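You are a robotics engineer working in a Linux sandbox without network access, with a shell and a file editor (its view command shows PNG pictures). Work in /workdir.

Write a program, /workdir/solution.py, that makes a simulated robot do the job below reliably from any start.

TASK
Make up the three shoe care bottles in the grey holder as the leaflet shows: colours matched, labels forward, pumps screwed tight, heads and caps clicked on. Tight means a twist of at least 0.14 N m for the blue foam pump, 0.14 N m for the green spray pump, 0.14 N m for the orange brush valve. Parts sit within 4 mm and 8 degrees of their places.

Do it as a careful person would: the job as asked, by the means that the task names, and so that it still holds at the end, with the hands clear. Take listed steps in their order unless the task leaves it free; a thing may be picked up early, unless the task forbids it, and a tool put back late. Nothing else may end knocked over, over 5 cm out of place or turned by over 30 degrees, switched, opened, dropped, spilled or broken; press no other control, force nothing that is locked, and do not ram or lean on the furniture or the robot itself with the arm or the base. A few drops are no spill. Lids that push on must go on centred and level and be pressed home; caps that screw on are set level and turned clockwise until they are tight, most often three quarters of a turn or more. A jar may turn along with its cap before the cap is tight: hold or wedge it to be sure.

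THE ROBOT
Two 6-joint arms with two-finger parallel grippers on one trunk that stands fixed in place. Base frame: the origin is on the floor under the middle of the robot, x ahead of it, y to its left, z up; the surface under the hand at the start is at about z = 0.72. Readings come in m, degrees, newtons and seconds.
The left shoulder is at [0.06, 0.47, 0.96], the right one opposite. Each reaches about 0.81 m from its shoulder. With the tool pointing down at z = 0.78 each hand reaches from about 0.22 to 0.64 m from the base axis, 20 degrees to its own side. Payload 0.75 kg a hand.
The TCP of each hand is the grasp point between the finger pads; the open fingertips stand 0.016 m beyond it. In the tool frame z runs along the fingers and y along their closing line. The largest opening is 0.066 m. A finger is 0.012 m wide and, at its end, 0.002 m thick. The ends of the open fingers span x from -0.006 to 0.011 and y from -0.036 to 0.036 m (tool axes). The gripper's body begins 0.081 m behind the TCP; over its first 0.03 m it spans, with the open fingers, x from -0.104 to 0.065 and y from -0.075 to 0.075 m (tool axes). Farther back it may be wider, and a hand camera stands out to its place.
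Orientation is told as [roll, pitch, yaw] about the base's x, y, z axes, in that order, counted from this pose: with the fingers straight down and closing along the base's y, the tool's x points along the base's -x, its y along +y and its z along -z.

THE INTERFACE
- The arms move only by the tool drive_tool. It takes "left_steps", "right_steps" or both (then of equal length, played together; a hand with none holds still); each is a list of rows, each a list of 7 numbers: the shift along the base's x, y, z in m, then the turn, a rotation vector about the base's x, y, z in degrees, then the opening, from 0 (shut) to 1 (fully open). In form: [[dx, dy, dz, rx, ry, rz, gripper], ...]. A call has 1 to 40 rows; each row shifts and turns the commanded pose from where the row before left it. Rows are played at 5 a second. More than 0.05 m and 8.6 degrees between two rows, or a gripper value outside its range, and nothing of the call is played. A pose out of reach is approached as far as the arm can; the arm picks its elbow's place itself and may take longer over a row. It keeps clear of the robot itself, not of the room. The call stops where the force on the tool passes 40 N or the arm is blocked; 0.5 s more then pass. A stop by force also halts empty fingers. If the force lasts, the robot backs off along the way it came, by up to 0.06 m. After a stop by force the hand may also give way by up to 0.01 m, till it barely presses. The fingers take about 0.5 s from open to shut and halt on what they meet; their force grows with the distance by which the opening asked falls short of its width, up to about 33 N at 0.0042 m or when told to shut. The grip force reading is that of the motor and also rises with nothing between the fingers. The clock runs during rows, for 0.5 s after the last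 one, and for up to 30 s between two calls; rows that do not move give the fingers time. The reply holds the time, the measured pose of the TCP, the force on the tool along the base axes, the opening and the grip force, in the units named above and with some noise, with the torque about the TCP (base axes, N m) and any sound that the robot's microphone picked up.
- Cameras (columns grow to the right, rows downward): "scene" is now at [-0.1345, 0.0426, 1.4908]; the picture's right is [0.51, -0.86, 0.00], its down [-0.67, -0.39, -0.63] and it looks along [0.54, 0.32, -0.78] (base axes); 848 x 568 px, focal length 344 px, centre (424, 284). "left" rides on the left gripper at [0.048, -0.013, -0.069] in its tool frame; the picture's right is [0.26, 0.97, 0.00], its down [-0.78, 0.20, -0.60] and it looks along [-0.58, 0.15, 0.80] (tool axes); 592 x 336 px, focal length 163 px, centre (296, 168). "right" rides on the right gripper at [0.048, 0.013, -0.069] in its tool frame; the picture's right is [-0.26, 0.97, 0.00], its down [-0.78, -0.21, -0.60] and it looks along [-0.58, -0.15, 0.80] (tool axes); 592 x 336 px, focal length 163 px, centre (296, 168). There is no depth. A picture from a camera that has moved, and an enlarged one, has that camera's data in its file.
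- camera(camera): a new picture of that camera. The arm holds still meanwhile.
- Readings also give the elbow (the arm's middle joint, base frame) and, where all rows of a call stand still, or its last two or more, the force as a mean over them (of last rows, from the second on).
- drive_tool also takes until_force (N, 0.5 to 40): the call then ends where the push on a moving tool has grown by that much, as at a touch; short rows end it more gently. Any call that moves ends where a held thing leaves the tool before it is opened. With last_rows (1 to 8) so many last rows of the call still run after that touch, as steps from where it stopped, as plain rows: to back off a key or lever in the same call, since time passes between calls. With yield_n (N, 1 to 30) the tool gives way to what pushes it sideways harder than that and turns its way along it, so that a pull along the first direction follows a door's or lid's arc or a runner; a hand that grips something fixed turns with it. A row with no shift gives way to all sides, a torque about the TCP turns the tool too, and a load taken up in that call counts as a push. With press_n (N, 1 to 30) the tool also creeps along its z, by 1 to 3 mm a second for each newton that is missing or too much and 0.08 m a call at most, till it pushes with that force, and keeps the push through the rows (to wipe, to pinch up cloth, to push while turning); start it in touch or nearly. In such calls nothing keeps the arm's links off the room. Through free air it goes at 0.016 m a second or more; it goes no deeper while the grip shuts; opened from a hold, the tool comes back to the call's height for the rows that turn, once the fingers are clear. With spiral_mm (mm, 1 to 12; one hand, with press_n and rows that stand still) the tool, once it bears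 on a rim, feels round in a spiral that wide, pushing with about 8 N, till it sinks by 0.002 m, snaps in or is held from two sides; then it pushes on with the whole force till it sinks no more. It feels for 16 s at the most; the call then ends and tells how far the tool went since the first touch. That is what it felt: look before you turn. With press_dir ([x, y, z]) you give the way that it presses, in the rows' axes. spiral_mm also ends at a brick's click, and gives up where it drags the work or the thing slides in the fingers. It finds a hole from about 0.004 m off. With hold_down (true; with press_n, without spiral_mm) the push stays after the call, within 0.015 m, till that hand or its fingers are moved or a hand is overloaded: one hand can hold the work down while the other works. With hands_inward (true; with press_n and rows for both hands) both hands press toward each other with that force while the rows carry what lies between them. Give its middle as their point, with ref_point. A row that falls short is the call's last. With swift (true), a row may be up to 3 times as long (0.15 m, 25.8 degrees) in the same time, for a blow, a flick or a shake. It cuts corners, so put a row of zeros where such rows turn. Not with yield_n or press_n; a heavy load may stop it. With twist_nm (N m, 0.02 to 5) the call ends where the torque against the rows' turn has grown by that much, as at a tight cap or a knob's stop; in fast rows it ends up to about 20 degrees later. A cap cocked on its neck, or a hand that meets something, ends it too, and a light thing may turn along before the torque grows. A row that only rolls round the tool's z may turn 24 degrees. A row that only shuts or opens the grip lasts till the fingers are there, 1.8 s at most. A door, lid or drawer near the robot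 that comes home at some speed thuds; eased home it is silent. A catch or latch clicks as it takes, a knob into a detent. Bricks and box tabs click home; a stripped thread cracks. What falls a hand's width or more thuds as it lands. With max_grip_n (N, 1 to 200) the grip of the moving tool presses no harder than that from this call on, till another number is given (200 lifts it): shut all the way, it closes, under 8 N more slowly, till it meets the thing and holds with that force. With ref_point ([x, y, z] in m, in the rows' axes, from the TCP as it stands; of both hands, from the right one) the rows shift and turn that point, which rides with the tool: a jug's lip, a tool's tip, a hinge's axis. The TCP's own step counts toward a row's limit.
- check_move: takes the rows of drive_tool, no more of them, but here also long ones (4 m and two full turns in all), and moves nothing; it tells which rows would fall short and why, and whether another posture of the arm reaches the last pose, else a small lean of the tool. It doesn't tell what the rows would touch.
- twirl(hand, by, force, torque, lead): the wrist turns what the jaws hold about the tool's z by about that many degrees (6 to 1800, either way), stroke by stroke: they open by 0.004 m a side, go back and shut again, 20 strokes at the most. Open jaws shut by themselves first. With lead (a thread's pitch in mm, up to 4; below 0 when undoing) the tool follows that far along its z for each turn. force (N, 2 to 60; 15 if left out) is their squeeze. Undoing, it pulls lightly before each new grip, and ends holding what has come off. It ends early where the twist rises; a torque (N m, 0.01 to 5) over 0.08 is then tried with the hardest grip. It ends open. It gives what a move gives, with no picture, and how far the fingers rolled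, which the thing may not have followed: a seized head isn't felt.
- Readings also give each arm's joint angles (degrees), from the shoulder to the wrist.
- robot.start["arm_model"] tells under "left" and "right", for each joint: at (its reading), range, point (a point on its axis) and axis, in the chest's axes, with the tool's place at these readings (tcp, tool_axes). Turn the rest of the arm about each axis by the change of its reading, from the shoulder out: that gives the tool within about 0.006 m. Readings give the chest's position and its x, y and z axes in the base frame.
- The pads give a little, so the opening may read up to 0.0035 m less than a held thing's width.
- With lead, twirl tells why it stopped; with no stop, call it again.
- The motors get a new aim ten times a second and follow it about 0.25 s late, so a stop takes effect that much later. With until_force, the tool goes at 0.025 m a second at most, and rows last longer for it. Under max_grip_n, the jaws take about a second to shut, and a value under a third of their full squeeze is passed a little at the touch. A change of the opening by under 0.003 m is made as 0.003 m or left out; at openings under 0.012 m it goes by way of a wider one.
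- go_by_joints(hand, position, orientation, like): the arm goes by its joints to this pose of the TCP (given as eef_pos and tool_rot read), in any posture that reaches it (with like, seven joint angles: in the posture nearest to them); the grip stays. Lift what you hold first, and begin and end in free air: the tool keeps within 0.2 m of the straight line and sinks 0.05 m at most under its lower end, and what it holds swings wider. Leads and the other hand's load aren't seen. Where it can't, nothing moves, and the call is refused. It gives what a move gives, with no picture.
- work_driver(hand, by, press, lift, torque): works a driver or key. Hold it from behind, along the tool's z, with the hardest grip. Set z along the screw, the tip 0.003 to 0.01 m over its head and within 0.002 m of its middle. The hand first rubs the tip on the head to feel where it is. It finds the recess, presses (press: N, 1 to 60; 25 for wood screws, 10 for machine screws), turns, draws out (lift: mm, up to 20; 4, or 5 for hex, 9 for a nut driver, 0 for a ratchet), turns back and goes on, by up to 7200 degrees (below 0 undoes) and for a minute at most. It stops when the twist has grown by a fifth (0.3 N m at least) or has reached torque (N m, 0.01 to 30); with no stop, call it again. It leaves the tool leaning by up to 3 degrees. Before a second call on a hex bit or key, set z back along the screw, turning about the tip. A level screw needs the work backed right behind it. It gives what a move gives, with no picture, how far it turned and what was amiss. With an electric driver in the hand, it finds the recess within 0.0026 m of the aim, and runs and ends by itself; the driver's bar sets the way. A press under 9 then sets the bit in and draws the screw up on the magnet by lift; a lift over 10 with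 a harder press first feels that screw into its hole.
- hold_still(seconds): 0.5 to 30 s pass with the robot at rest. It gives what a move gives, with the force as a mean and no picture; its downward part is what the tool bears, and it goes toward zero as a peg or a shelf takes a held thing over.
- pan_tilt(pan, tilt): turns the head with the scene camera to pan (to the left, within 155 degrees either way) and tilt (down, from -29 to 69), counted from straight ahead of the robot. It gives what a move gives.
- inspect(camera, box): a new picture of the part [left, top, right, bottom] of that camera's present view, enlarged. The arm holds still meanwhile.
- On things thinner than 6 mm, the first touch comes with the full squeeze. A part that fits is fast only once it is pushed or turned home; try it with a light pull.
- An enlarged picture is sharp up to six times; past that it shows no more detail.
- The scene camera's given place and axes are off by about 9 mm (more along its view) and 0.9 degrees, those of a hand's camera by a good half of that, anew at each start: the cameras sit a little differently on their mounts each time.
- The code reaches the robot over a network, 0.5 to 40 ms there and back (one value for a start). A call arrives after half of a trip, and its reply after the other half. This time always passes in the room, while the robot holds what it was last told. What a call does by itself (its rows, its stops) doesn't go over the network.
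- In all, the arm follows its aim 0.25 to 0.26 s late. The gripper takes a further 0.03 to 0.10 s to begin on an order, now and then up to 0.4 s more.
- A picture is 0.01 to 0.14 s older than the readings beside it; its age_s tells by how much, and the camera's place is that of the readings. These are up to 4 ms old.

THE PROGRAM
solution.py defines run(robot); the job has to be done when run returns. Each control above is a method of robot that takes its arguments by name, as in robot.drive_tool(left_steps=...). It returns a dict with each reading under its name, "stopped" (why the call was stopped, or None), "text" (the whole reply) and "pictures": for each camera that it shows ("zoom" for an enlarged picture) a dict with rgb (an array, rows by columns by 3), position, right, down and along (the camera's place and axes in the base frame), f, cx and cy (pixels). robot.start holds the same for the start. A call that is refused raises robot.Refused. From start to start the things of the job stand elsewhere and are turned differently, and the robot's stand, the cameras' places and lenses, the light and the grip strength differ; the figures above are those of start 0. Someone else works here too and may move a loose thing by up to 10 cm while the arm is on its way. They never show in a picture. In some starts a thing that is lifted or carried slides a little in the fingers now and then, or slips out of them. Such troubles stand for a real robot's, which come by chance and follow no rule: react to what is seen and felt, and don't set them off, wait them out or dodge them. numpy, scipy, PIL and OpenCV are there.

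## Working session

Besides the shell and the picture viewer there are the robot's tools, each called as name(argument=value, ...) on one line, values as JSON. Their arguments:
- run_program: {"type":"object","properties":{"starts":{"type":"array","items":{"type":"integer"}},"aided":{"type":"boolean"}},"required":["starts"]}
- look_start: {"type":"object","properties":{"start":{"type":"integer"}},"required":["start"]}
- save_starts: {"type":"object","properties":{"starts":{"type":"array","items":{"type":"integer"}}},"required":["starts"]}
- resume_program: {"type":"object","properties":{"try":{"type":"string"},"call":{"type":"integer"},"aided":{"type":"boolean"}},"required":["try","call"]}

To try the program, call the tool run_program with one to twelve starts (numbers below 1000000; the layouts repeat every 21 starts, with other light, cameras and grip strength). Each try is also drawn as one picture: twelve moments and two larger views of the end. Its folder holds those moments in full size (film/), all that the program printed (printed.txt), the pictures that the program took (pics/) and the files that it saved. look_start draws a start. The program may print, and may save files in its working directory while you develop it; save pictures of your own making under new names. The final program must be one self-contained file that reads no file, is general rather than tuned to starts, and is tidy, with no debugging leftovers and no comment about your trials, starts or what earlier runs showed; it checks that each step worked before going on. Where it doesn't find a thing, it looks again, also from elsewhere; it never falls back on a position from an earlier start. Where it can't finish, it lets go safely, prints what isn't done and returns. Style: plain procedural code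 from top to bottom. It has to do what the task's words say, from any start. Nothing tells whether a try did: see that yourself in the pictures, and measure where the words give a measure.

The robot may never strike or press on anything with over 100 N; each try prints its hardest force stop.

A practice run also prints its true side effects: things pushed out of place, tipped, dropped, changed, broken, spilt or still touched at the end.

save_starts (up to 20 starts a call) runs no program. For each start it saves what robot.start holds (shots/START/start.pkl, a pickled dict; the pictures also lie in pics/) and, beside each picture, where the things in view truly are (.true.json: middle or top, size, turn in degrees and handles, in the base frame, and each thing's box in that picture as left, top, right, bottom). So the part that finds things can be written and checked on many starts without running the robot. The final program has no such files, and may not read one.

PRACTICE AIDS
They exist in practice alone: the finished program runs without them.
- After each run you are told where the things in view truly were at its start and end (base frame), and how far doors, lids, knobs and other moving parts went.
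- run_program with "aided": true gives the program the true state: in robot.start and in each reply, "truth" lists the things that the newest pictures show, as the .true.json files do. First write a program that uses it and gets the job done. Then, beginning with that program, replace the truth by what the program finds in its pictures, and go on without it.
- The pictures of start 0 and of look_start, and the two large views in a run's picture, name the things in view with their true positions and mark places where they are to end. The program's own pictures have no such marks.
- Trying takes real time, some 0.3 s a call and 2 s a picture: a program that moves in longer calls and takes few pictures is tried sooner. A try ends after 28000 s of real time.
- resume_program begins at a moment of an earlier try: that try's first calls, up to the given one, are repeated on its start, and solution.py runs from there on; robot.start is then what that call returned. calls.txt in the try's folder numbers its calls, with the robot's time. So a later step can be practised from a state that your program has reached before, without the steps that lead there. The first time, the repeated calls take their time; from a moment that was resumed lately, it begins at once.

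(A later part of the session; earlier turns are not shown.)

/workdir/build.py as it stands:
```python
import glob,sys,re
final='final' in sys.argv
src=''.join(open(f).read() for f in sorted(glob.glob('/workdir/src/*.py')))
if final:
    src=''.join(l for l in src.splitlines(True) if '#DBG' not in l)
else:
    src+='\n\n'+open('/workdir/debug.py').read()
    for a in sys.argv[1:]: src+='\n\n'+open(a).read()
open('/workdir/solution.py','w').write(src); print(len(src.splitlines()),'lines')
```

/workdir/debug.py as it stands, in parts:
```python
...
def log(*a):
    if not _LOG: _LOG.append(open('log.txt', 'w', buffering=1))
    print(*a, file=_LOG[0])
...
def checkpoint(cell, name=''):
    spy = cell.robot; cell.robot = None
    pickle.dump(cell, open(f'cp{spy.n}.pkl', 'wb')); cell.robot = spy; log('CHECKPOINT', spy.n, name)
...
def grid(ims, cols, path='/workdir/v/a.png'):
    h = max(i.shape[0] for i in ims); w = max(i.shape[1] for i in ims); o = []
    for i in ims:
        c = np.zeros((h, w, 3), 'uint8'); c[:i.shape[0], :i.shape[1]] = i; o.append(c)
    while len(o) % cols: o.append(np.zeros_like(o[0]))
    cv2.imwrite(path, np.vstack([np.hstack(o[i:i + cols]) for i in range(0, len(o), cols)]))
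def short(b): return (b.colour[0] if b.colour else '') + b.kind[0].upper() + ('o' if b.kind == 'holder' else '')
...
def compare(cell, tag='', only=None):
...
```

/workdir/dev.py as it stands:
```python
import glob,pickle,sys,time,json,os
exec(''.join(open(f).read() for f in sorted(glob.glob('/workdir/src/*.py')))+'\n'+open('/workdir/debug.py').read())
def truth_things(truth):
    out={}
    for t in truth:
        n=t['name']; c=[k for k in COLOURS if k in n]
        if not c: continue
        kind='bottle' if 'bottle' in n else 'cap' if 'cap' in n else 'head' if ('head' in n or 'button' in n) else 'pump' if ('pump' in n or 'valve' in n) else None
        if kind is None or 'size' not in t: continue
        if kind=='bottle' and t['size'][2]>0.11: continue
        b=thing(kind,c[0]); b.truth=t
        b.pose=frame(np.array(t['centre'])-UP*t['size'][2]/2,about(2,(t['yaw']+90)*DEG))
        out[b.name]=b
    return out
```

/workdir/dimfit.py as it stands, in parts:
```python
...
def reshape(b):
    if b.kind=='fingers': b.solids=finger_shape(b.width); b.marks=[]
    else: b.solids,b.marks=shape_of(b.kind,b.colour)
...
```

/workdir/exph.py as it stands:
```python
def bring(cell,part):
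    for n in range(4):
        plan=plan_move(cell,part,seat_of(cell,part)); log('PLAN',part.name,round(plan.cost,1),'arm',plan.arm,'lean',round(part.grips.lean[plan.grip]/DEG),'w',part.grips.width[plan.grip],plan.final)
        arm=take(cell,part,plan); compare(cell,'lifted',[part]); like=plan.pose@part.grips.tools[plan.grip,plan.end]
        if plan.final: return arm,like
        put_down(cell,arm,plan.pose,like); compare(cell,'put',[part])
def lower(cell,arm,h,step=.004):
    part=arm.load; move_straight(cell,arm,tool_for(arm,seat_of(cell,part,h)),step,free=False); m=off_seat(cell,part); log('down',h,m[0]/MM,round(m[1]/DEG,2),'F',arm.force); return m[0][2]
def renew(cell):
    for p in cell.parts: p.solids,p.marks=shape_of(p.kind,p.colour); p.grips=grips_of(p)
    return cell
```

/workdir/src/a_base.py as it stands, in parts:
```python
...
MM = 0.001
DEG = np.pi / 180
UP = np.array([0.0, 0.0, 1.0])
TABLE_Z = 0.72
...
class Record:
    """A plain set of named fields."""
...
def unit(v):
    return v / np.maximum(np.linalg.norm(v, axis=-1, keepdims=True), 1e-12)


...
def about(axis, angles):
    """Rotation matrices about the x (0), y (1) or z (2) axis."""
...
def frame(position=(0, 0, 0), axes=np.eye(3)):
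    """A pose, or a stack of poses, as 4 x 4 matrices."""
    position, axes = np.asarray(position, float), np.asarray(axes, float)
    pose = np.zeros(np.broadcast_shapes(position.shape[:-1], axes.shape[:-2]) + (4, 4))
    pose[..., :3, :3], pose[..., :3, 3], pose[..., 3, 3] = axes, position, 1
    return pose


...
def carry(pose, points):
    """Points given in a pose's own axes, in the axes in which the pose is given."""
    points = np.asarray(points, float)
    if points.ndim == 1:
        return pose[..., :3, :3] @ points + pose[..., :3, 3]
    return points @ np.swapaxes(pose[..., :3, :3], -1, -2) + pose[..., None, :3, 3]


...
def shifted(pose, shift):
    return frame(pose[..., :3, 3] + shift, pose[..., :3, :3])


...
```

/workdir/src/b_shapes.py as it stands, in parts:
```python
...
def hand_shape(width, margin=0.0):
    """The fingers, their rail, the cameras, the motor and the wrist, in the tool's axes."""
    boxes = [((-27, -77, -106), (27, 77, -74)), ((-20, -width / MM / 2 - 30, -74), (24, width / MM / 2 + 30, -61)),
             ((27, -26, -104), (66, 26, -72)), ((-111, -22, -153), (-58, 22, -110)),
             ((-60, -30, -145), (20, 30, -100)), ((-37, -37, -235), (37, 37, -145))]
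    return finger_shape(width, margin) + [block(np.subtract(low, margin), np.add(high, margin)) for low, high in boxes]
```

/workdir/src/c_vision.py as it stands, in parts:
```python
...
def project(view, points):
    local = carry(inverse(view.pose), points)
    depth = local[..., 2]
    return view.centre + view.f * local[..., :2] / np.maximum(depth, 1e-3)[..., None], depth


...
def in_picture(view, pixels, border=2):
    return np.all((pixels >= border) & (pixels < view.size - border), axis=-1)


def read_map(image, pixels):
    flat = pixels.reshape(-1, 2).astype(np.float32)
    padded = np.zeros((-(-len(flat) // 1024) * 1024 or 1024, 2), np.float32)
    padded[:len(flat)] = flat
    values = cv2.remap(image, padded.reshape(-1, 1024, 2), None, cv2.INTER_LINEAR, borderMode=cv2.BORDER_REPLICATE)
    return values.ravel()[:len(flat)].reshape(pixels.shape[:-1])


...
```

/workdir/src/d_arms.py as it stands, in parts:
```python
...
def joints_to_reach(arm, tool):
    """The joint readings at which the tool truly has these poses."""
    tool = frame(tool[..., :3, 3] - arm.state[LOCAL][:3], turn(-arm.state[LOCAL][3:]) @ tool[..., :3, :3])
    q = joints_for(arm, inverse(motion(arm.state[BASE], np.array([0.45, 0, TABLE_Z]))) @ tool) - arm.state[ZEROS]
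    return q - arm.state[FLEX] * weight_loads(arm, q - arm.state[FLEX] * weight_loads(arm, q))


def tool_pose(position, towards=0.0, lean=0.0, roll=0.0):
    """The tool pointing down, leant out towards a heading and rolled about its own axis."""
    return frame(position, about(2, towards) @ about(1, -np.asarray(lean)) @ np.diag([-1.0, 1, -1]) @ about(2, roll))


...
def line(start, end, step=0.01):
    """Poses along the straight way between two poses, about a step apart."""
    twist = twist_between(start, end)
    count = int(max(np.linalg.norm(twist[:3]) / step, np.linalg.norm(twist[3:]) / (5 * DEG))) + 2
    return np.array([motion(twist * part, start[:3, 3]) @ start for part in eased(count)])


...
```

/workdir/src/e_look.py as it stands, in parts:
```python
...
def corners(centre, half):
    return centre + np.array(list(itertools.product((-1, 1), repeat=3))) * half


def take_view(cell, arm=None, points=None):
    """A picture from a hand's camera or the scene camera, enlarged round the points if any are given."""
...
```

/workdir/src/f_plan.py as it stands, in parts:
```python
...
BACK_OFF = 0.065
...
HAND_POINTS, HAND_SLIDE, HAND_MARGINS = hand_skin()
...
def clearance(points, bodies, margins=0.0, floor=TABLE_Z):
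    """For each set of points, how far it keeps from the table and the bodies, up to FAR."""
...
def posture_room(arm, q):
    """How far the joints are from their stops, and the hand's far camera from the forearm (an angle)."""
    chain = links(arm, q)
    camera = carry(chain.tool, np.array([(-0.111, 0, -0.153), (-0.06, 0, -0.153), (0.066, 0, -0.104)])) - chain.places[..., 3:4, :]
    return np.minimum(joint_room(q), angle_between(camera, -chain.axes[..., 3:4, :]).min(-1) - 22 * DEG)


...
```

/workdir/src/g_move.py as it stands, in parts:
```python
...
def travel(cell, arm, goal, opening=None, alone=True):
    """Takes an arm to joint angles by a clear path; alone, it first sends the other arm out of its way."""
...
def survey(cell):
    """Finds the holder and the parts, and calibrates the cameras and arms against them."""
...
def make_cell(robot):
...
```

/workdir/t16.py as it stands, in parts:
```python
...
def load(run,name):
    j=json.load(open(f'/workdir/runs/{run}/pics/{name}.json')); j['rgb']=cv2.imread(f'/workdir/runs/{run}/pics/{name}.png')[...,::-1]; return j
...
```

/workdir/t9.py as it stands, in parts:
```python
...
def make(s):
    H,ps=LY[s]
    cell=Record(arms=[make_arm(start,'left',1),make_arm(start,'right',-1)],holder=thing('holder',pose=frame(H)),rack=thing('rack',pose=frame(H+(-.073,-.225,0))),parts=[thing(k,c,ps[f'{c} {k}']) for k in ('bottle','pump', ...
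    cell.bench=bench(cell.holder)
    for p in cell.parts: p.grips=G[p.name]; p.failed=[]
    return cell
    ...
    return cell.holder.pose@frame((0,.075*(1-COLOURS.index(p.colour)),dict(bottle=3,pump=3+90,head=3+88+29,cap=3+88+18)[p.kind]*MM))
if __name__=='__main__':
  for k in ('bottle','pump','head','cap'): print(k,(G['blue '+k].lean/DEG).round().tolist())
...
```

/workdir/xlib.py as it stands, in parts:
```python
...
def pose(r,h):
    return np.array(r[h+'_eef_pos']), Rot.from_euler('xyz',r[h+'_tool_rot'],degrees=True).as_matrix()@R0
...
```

View /workdir/v/a.png

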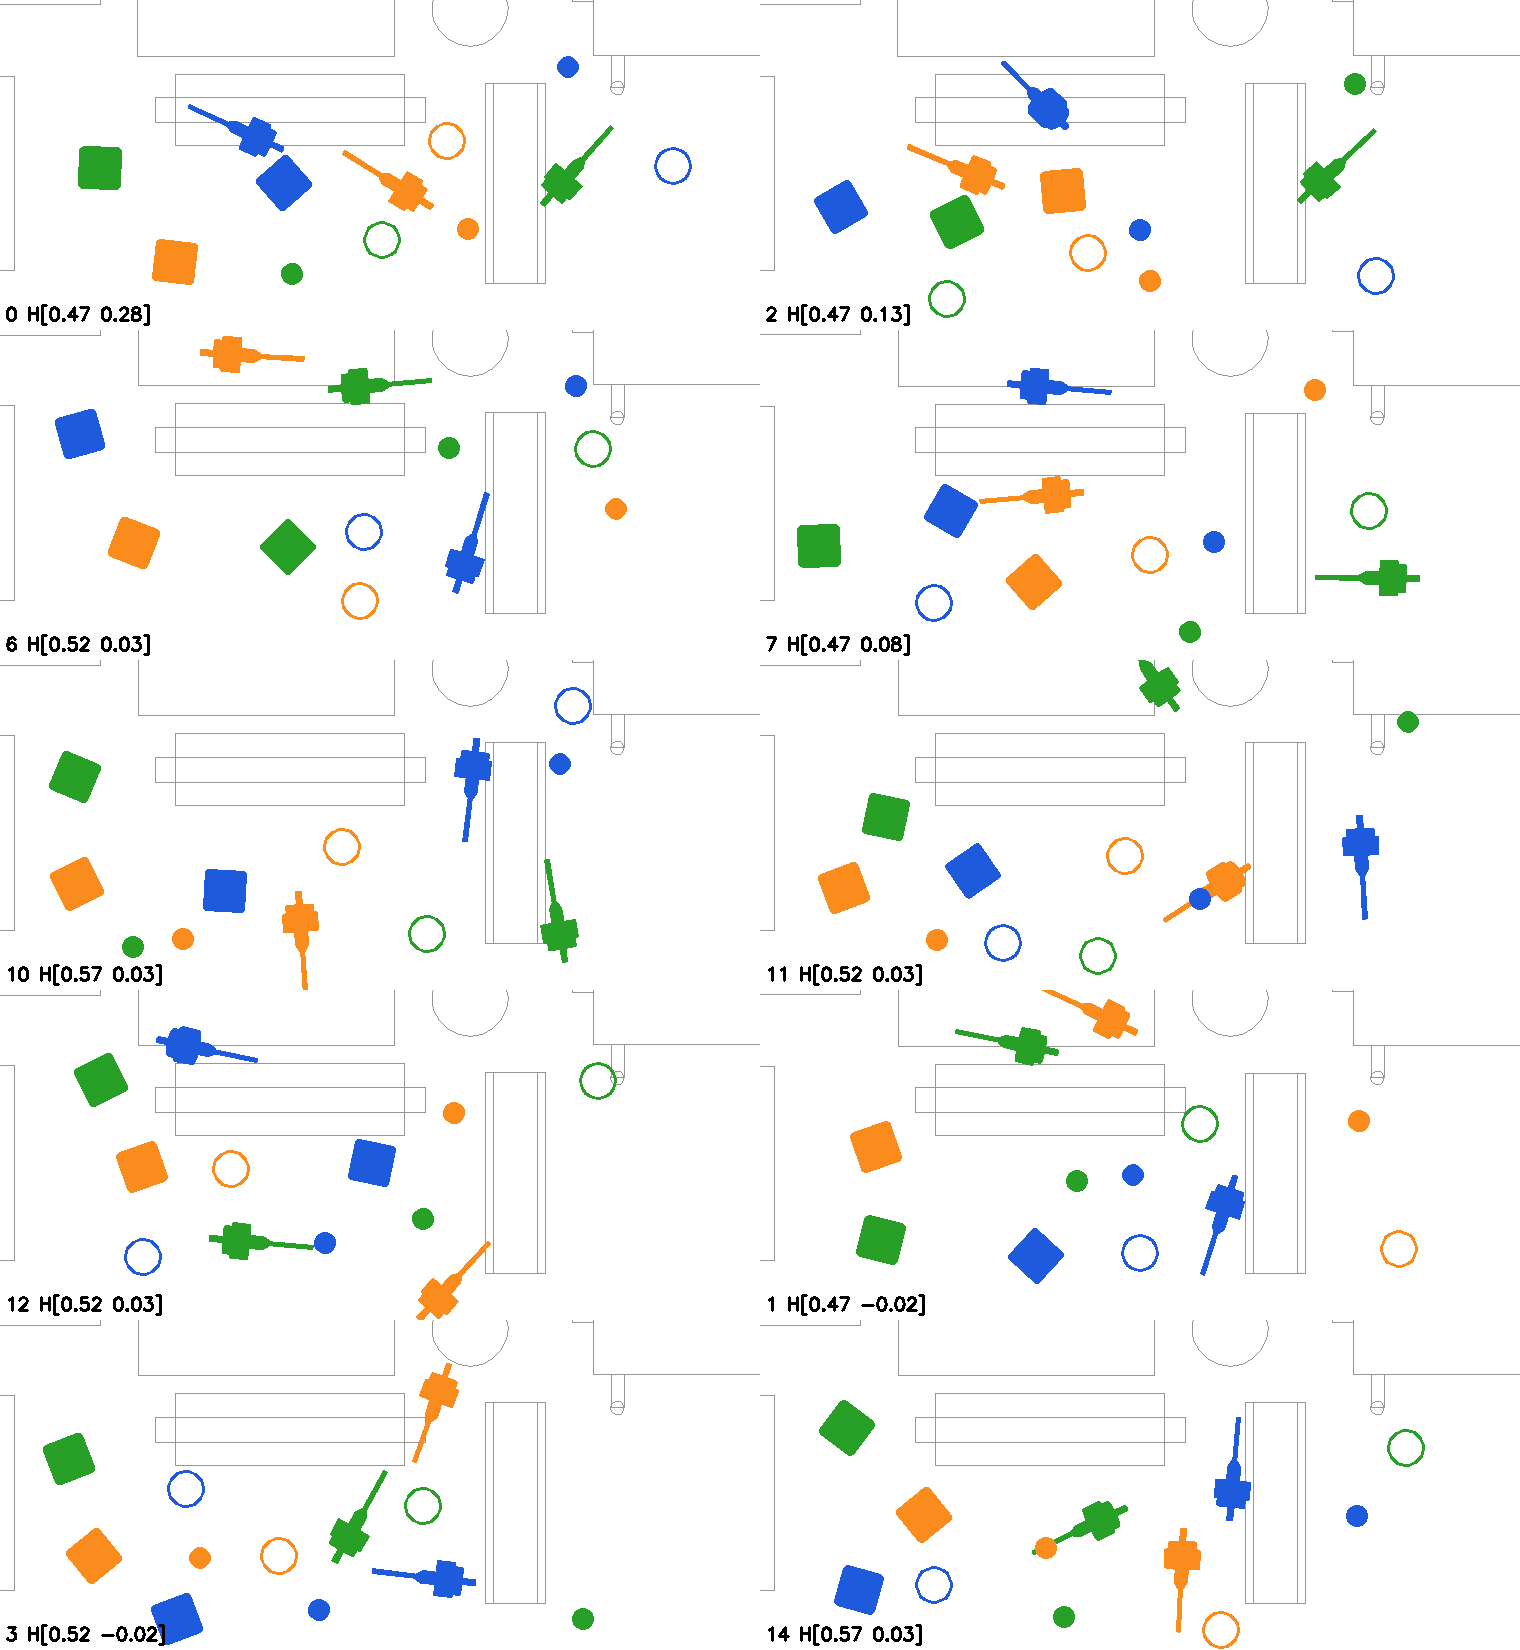

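```bash
cd /workdir; cat > t18.py <<'E'
from t9 import *
PINCHES = dict(bottle=[(91, 99, 23.4, 0, 0.5)], head=[(5, 15, 20.6, 0, 0)], cap=[(14, 36, 34.4, 0, 0)],
               pump=[(3, 15, 35.2, 0, 0), (-12, -5, 12.8, 0, 0.5), (-60, -25, 4.4, 0, 1), (31, 37, 6, 0, 1.5), (13, 13, 26, 90, 1.5)])
SKEW = dict(bottle=3, pump=15, head=25, cap=25)
def pinch_holds(part, place, genes):
    low, high, width, across, _ = place
    height, skew, lean, pad_x, pad_z, gap = (np.array([low, across - SKEW[part.kind], -45 if across else -180, 0.5, 10, 1.5])
        + genes[:, :6] * (high - low, 2 * SKEW[part.kind], 90 if across else 360, 5.5, 4.5, 5)).T
    tools = frame(np.outer(height * MM, UP), about(2, genes[:, 6] * 4 * np.pi) @ about(0, skew * DEG))
    tools = tools @ tool_pose(0.0125 * UP * bool(across), np.pi * (genes[:, 9] > 0.5), lean * DEG) @ frame(-np.c_[pad_x, 0 * gap, pad_z] * MM)
    ways = unit(np.c_[2 * genes[:, 7] - 1, 0.8 * genes[:, 8] - 0.4, -np.ones(len(gap))])
    toll = 1.0 * ((skew - across) / SKEW[part.kind]) ** 2 + 0.5 * ((pad_z - 12) / 2.5) ** 2 + 0.5 * ((pad_x - 3.2) / 2.7) ** 2
    return tools, (width / np.cos((skew - across) * DEG) + 2 * gap) * MM, ways, toll * MM
def pinch_room(cell, part, place, genes, bodies, beat):
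    holds, openings, ways, toll = pinch_holds(part, place, genes)
    tools = part.pose @ holds
    outs = np.einsum("nij,nj->ni", tools[:, :3, :3], ways)
    ends = np.stack([tools, shifted(tools, outs * BACK_OFF)])
    reach = []
    for arm in cell.arms:
        q = joints_to_reach(arm, ends); reach.append(np.where(np.abs(q[1] - q[0]).max(1) < 40 * DEG, posture_room(arm, q).min(0), -1))
    arms, reach = np.argmax(reach, 0), np.max(reach, 0)
    room = np.where((reach > 1.5 * DEG) & (outs[:, 2] > 0.2) & (tools[:, 2, 2] < 0.1), 6 * MM, -1.0)
    toll = 0.5 * toll + 2 * MM * np.exp(-reach.clip(0) / (2 * DEG))
    for back in (0, 0.065, 0.015, 0.03, 0.006, 0.046):
        k = np.flatnonzero(room - toll > beat)
        if not len(k): break
        points = carry(shifted(tools[k], outs[k] * back), HAND_POINTS + openings[k, None, None] * HAND_SLIDE)
        room[k] = np.minimum(room[k], clearance(points, bodies, MARG*HAND_MARGINS, TABLE_Z - 1.5 * MM) - 0.03 * back)
        if back < 0.04: room[k] = np.minimum(room[k], 2 * clearance(points[:, :NF], [part], floor=0) - 2 * MM)
    k = np.flatnonzero(room - toll > beat)
    if len(k):
        skin = carry(part.pose, part.skin); now = min(clearance(skin[None], bodies, floor=0)[0], 0)
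        for back in (0.015, 0.035, 0.065): room[k] = np.minimum(room[k], 3 * (clearance(skin + back * outs[k, None], bodies, floor=0) - now + 1.5 * MM))
    return room - toll, room, arms
NF=np.sum(HAND_SLIDE[:,1]!=0); MARG=0.0
def plan_pinch(cell, part, bodies):
    res=[]
    for place in PINCHES[part.kind]:
        genes = cell.random.uniform(size=(5000, 10)); merits = pinch_room(cell, part, place, genes, bodies, -0.03)[0]
        for scale in 0.08 * 0.85 ** np.arange(16):
            order = np.argsort(-merits)[:30]
            young = np.clip(np.repeat(genes[order], 12, 0) + cell.random.normal(size=(360, 10)) * scale * (3, 3, .5, 3, 3, 3, .4, 3, 3, 1), 0, 1)
            genes, merits = np.vstack([genes[order], young]), np.r_[merits[order], pinch_room(cell, part, place, young, bodies, max(merits[order[-1]],-.03))[0]]
        g=genes[merits.argmax()][None]; m,room,arm=pinch_room(cell,part,place,g,bodies,-2); h,o,w,t=pinch_holds(part,place,g); T=part.pose@h[0]
        res.append(Record(merit=m[0],room=room[0],arm=arm[0],hold=h[0],opening=o[0],way=w[0],place=place,genes=g[0]))
    return res
cases=[(0,'bH'),(2,'gH'),(6,'bH'),(7,'oH'),(10,'bC'),(11,'gH'),(12,'gC'),(18,'gC'),(1,'gP'),(4,'bP'),(6,'gP'),(7,'bP'),(8,'oP'),(12,'bP'),(16,'oP'),(17,'gP'),(18,'gP')]
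if __name__=='__main__':
  for s,n in cases[int(sys.argv[1])::2]:
    cell=make(s); cell.random=np.random.default_rng(0); p=[p for p in cell.parts if short(p)==n][0]; p.skin=skin(p.solids,5*MM); fixed=[cell.holder,cell.rack]+cell.bench; t=time.time()
    R=plan_pinch(cell,p,fixed); b=max(R,key=lambda r:r.merit-r.place[4]*MM); T=p.pose@b.hold; P=carry(T,HAND_POINTS+b.opening*HAND_SLIDE); c=clearance(P[:,None],fixed,floor=0); tight=[(i,HAND_POINTS[np.argmin(clearance(P[:,None],[f],floor=0))]*1000) for i,f in enumerate(fixed) if clearance(P[None],[f],floor=0)[0]<b.room+2*MM]
    print(s,n,' '.join('w%g:%.1f/%.1f'%(r.place[2],r.merit*1000,r.room*1000) for r in R),'arm',b.arm,'z',T[:3,2],'y',T[:3,1],'open %.1f'%(b.opening*1000),'%.0fs'%(time.time()-t),*[f'{i}:{x.round()}' for i,x in tight],flush=True)
E
export OMP_NUM_THREADS=1 OPENBLAS_NUM_THREADS=1; python3 t18.py 0 > v/o0.txt 2>&1 & python3 t18.py 1 > v/o1.txt 2>&1; wait; cat v/o0.txt v/o1.txt
```

```text
1289
0 bH w20.6:-2.3/-1.5 arm 1 z [0.64 0.26 -0.72] y [-0.09 -0.91 -0.41] open 28.9 3s 1:[-16 -48 -61] 15:[66 9 -93]
6 bH w20.6:1.3/1.6 arm 1 z [0.33 -0.26 -0.91] y [-0.8 -0.58 -0.13] open 32.2 4s 1:[-16 -3 -61] 6:[66 -13 -80] 15:[66 26 -104]
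10 bC w34.4:5.8/6.0 arm 1 z [0.47 -0.33 -0.82] y [-0.78 -0.59 -0.2] open 48.1 3s 1:[-16 18 -61] 6:[8 -0 16] 15:[66 26 -72]
12 gC w34.4:6.0/6.0 arm 1 z [0.56 0.55 -0.62] y [0.7 -0.71 -0] open 46.8 4s
1 gP w35.2:-5.8/-3.9 w12.8:-1.7/-0.6 w4.4:5.7/6.0 w6:-2.5/-0.8 w26:2.8/3.7 arm 0 z [0.02 -0.45 -0.89] y [-0.98 0.15 -0.1] open 14.4 16s 0:[4 18 -20] 3:[-2 2 16]
6 gP w35.2:-13.4/-11.6 w12.8:-5.7/-4.7 w4.4:6.0/6.0 w6:-8.5/-7.1 w26:2.3/3.6 arm 1 z [0.36 0.23 -0.9] y [0.92 0.06 0.38] open 17.4 14s 14:[-8 7 -1]
8 oP w35.2:-3.7/-1.9 w12.8:-1.0/-0.3 w4.4:1.4/2.3 w6:5.9/6.0 w26:5.9/6.0 arm 0 z [0.08 -0.08 -0.99] y [0.13 0.99 -0.07] open 38.9 16s 0:[12 -7 -1]
16 oP w35.2:0.1/0.4 w12.8:-1.4/-0.0 w4.4:3.4/4.4 w6:5.8/6.0 w26:-1.0/-0.5 arm 1 z [0.37 0.71 -0.6] y [-0.14 -0.59 -0.79] open 18.9 22s 15:[54 -26 -82]
18 gP w35.2:4.9/6.0 w12.8:3.2/4.5 w4.4:4.2/5.2 w6:6.0/6.0 w26:5.9/6.0 arm 1 z [0.28 0.63 -0.72] y [-0.68 0.66 0.32] open 46.3 15s 0:[13 12 -10] 3:[8 -2 16]
1289
2 gH w20.6:5.9/6.0 arm 1 z [0.71 0.28 -0.65] y [0.34 -0.94 -0.03] open 31.0 4s 15:[66 13 -72]
7 oH w20.6:5.8/6.0 arm 1 z [0.03 -0.25 -0.97] y [-0.47 -0.86 0.21] open 33.0 4s 1:[-27 -8 -61] 6:[31 21 -44] 15:[27 77 -74]
11 gH w20.6:2.3/3.2 arm 1 z [0.66 0.32 -0.68] y [-0.03 0.92 0.39] open 32.4 3s 6:[-2 -2 16] 15:[-20 63 -61]
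18 gC w34.4:6.0/6.0 arm 1 z [0.16 -0.32 -0.93] y [0.98 0.18 0.11] open 47.6 4s 1:[31 6 -44] 15:[-74 22 -110]
4 bP w35.2:3.7/4.9 w12.8:2.5/3.6 w4.4:6.0/6.0 w6:-8.7/-7.8 w26:-2.0/-0.6 arm 1 z [0.6 0.5 -0.63] y [0.05 0.76 0.65] open 14.5 19s 1:[8 2 16]
7 bP w35.2:-5.4/-3.5 w12.8:-2.6/-2.0 w4.4:-0.8/-0.3 w6:4.0/4.9 w26:5.8/6.0 arm 0 z [0.12 -0.09 -0.99] y [-0.07 -0.99 0.08] open 38.8 16s 0:[-8 2 -1]
12 bP w35.2:3.8/4.6 w12.8:-7.6/-6.8 w4.4:-7.2/-6.1 w6:6.0/6.0 w26:5.3/6.0 arm 0 z [0.37 -0.19 -0.91] y [-0.87 0.27 -0.41] open 18.9 14s
17 gP w35.2:5.6/5.9 w12.8:0.8/1.2 w4.4:3.9/4.4 w6:6.0/6.0 w26:5.9/6.0 arm 1 z [0.19 0.44 -0.88] y [0.25 -0.89 -0.39] open 43.1 19s 1:[8 -2 16]
```

```bash
cd /workdir; cat > exp13.py <<'E'
def run(robot):
    cell=make_cell(robot); survey(cell); compare(cell,'survey'); checkpoint(cell,'survey')
    L,R=cell.arms; out=[]
    travel(cell,L,joints_to_reach(L,tool_pose((.36,.3,1.05),-np.pi/2,np.pi/2-.6,0)),alone=True)
    for k,(lean,roll,w) in enumerate(((0,0,.03),(0,90,.03),(0,180,.03),(0,-90,.03),(80,0,.03))):
        T=tool_pose((.36,-.1+.1*(lean>0),.93+.1*(lean>0)),np.pi/2,lean*DEG,roll*DEG); q=joints_to_reach(R,T)
        try: travel(cell,R,q,w,alone=False)
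        except Trouble as e: log(k,e); continue
        pts=carry(R.tool,corners(np.array([-.01,0,-.08]),np.array([.09,.08,.1])))
        for a in (L,None): v=take_view(cell,a,pts); out.append((v.rgb,v.pose,v.f,v.centre,v.size,R.tool,R.width))
    pickle.dump(out,open('hand.pkl','wb'))
E
python3 build.py exph.py exp13.py
```

```text
1712 lines
```

run_program(starts=[0], aided=true)

```text
start 0: the program ran to its end; ended at 95 s after 40 calls; force stops 0; side effects: none; picture: runs/024_start0/film.png
truly, at the start (base frame, m): blue bottle middle [0.395, 0.286, 0.771], turned -48.0 degrees; green bottle middle [0.41, 0.47, 0.771], turned 89.0 degrees; orange bottle middle [0.316, 0.395, 0.771], turned 174.0 degrees; blue foam pump middle [0.45, 0.334, 0.776], turned 164.0 degrees; blue foam head middle [0.511, 0.002, 0.729], turned 158.0 degrees; pale blue cap middle [0.412, -0.103, 0.74], turned -171.0 degrees; green spray pump middle [0.412, -0.007, 0.737], turned -43.0 degrees; green spray button middle [0.304, 0.278, 0.729], turned 141.0 degrees; pale green cap middle [0.338, 0.188, 0.74], turned 95.0 degrees; orange brush valve middle [0.398, 0.182, 0.737], turned 57.0 degrees; orange brush head middle [0.349, 0.102, 0.731], turned -7.0 degrees; pale orange cap middle [0.437, 0.123, 0.74], turned -10.0 degrees; neutral polish lid middle [0.57, 0.1, 0.74], turned -80.0 degrees; neutral polish tin middle [0.57, 0.1, 0.731], turned -80.0 degrees; dryer door middle [0.53, -0.217, 0.844], turned to 0.0 degrees (shut 0.0, open 110.0); yellow tray middle [0.405, 0.655, 0.731], turned -90.0 degrees
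truly, at the end (base frame, m): blue bottle middle [0.395, 0.286, 0.771], turned -48.0 degrees; green bottle middle [0.41, 0.47, 0.771], turned 89.0 degrees; orange bottle middle [0.316, 0.395, 0.771], turned 174.0 degrees; blue foam pump middle [0.45, 0.334, 0.776], turned 164.0 degrees; blue foam head middle [0.511, 0.002, 0.729], turned 158.0 degrees; pale blue cap middle [0.412, -0.103, 0.74], turned -171.0 degrees; green spray pump middle [0.412, -0.007, 0.737], turned -43.0 degrees; green spray button middle [0.304, 0.278, 0.729], turned 141.0 degrees; pale green cap middle [0.338, 0.188, 0.74], turned 95.0 degrees; orange brush valve middle [0.398, 0.182, 0.737], turned 57.0 degrees; orange brush head middle [0.349, 0.102, 0.731], turned -7.0 degrees; pale orange cap middle [0.437, 0.123, 0.74], turned -10.0 degrees; dryer door middle [0.53, -0.217, 0.844], turned to 0.0 degrees (shut 0.0, open 110.0); dryer dial middle [0.526, -0.3, 0.988], turned to 0.0 degrees (shut 0.0, open 180.0); neutral polish lid middle [0.57, 0.1, 0.74], turned -80.0 degrees; neutral polish tin middle [0.57, 0.1, 0.731], turned -80.0 degrees
truly, parts that move: dryer door turns from 0 (shut) to 110 (open) degrees: 0 at the start, 0 to 0 on the way, 0 at the end; dryer start key slides from 0 (shut) to 4 (open) mm: -0 at the start, -0 to -0 on the way, -0 at the end; dryer dial turns from 0 (shut) to 180 (open) degrees: 0 at the start, 0 to 0 on the way, 0 at the end
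```

```bash
cd /workdir; grep -E "TRUTH|^[0-9] " runs/024_start0/log.txt; cat > t19.py <<'E'
from dev import *
out=pickle.load(open('runs/024_start0/hand.pkl','rb')); ims=[]
for rgb,pose,f,c,size,tool,w in out:
    v=Record(pose=pose,f=f,centre=c,size=size); k=672/size[1]
    im=cv2.resize((255*(rgb/255.)**.55).astype('uint8'),None,fx=k,fy=k,interpolation=cv2.INTER_CUBIC)[...,::-1].copy()
    for i,p in enumerate(hand_shape(w)):
        px=(project(v,carry(tool,p.points))[0]+.5)*k-.5; cv2.polylines(im,[cv2.convexHull(px.round().astype(np.int32))],True,[(0,0,255),(0,255,255),(0,255,0),(255,0,255),(255,255,0)][i%5],1)
    m=im.shape[1]//2; ims.append(im[:,m-330:m+330])
grid([ims[i] for i in map(int,sys.argv[1:])],3)
E
python3 t19.py 0 2 4 6 8 9
```

```text
TRUTH survey bB[0.4 -0.4 -0.1]y1 gB[-0.4 1.2 -0.2]y-0 oB[-0.7 0.7 -0.1]y-1 bP[2.8 -2.3 -6.4] gP[0.2 -1.3 0.6] oP[-0.1 0.6 0.6] bH[-0.6 -0.5 -0.1] gH[-0.5 0.4 -0.1] oH[-0.6 -1 0] bC[0.5 -2.1 -0] gC[-0.5 0.3 -0] oC[-0.1 -0.5 0]
```

View /workdir/v/a.png

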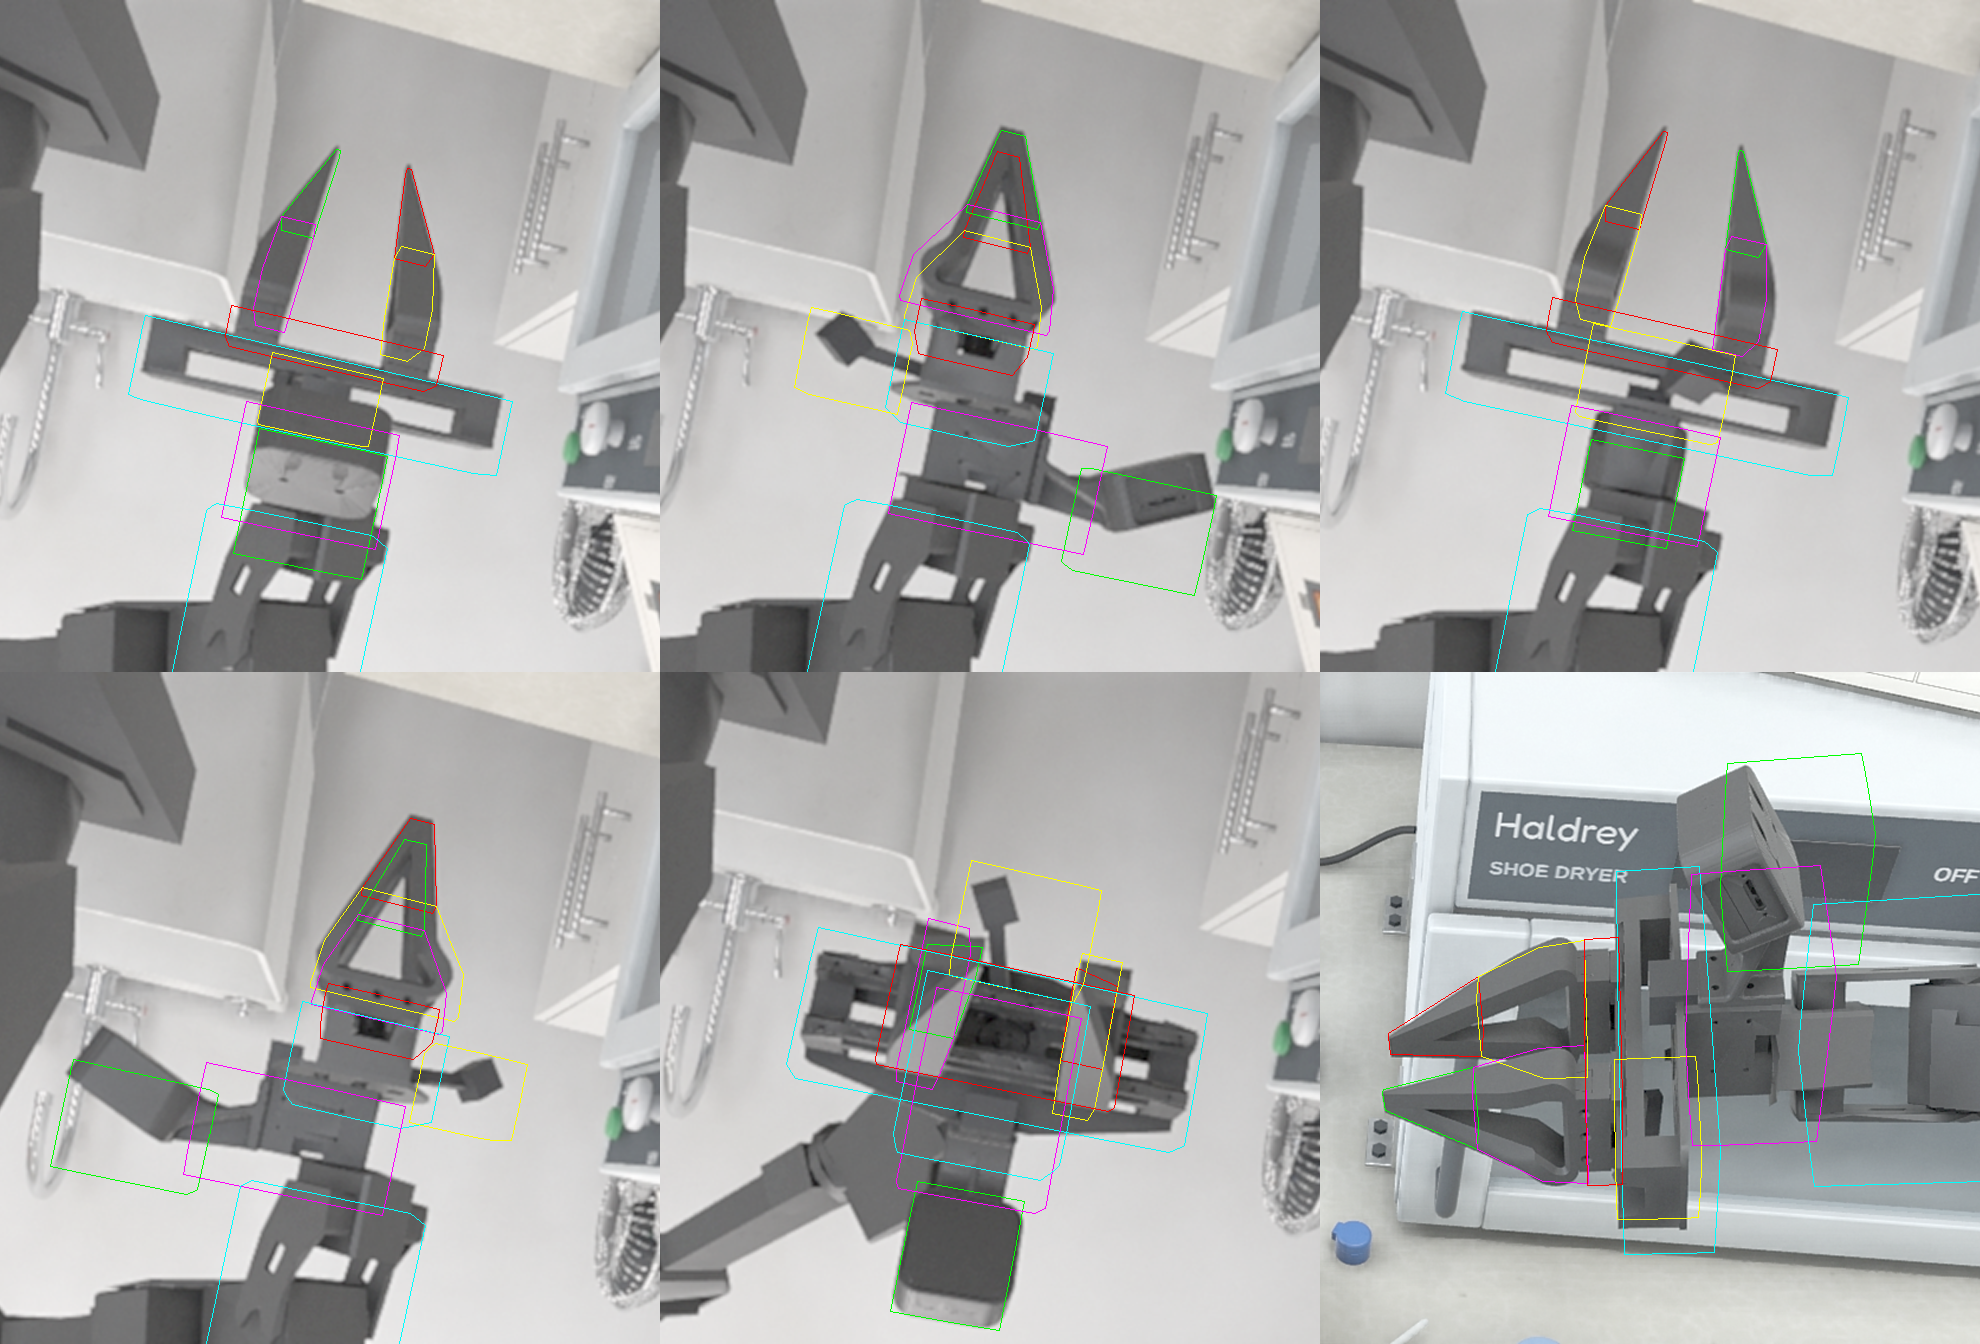

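```bash
cd /workdir; cat > t20.py <<'E'
from dev import *
out=pickle.load(open('runs/024_start0/hand.pkl','rb'))
X,Y,Z=np.arange(-120,76,1.),np.arange(-85,86,1.),np.arange(-190,21,1.)
V=np.zeros((len(X),len(Y),len(Z)),bool)
G=[(cv2.GaussianBlur(o[0].mean(2).astype('f'),(0,0),.6),o) for o in out]
for i,x in enumerate(X):
    P=np.stack(np.meshgrid([x],Y,Z,indexing='ij'),-1).reshape(-1,3)*MM; ok=np.ones(len(P),bool)
    for n,(g,(rgb,pose,f,c,size,tool,w)) in enumerate(G):
        v=Record(pose=pose,f=f,centre=c,size=size); px=project(v,carry(tool,P))[0]; ok&=~in_picture(v,px)|(read_map(g,px)<(125 if n%2==0 else 150))
    V[i]=ok.reshape(len(Y),len(Z))
np.save('v/vox.npy',V)
def show(M,a,b,name):
    im=cv2.resize(np.where(M.T[::-1,:,None],np.uint8(90),np.uint8(255)).repeat(3,2),None,fx=4,fy=4,interpolation=cv2.INTER_NEAREST)
    for k,t in enumerate(a):
        if t%10==0: cv2.line(im,(4*k+2,0),(4*k+2,9999),(255,150,150),1); cv2.putText(im,'%d'%t,(4*k-10,12),0,.35,(0,0,255))
    for k,t in enumerate(b[::-1]):
        if t%10==0: cv2.line(im,(0,4*k+2),(9999,4*k+2),(255,150,150),1); cv2.putText(im,'%d'%t,(0,4*k+5),0,.4,(0,0,255))
    return im
grid([show(V.any(1),X,Z,''),show(V.any(0),Y,Z,''),show(V[:,:,(Z>-102)&(Z<-72)].any(2),X,Y,''),show(V[:,:,(Z>-60)].any(2),X,Y,'')],2)
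E
python3 t20.py
```

```text
(no output)
```

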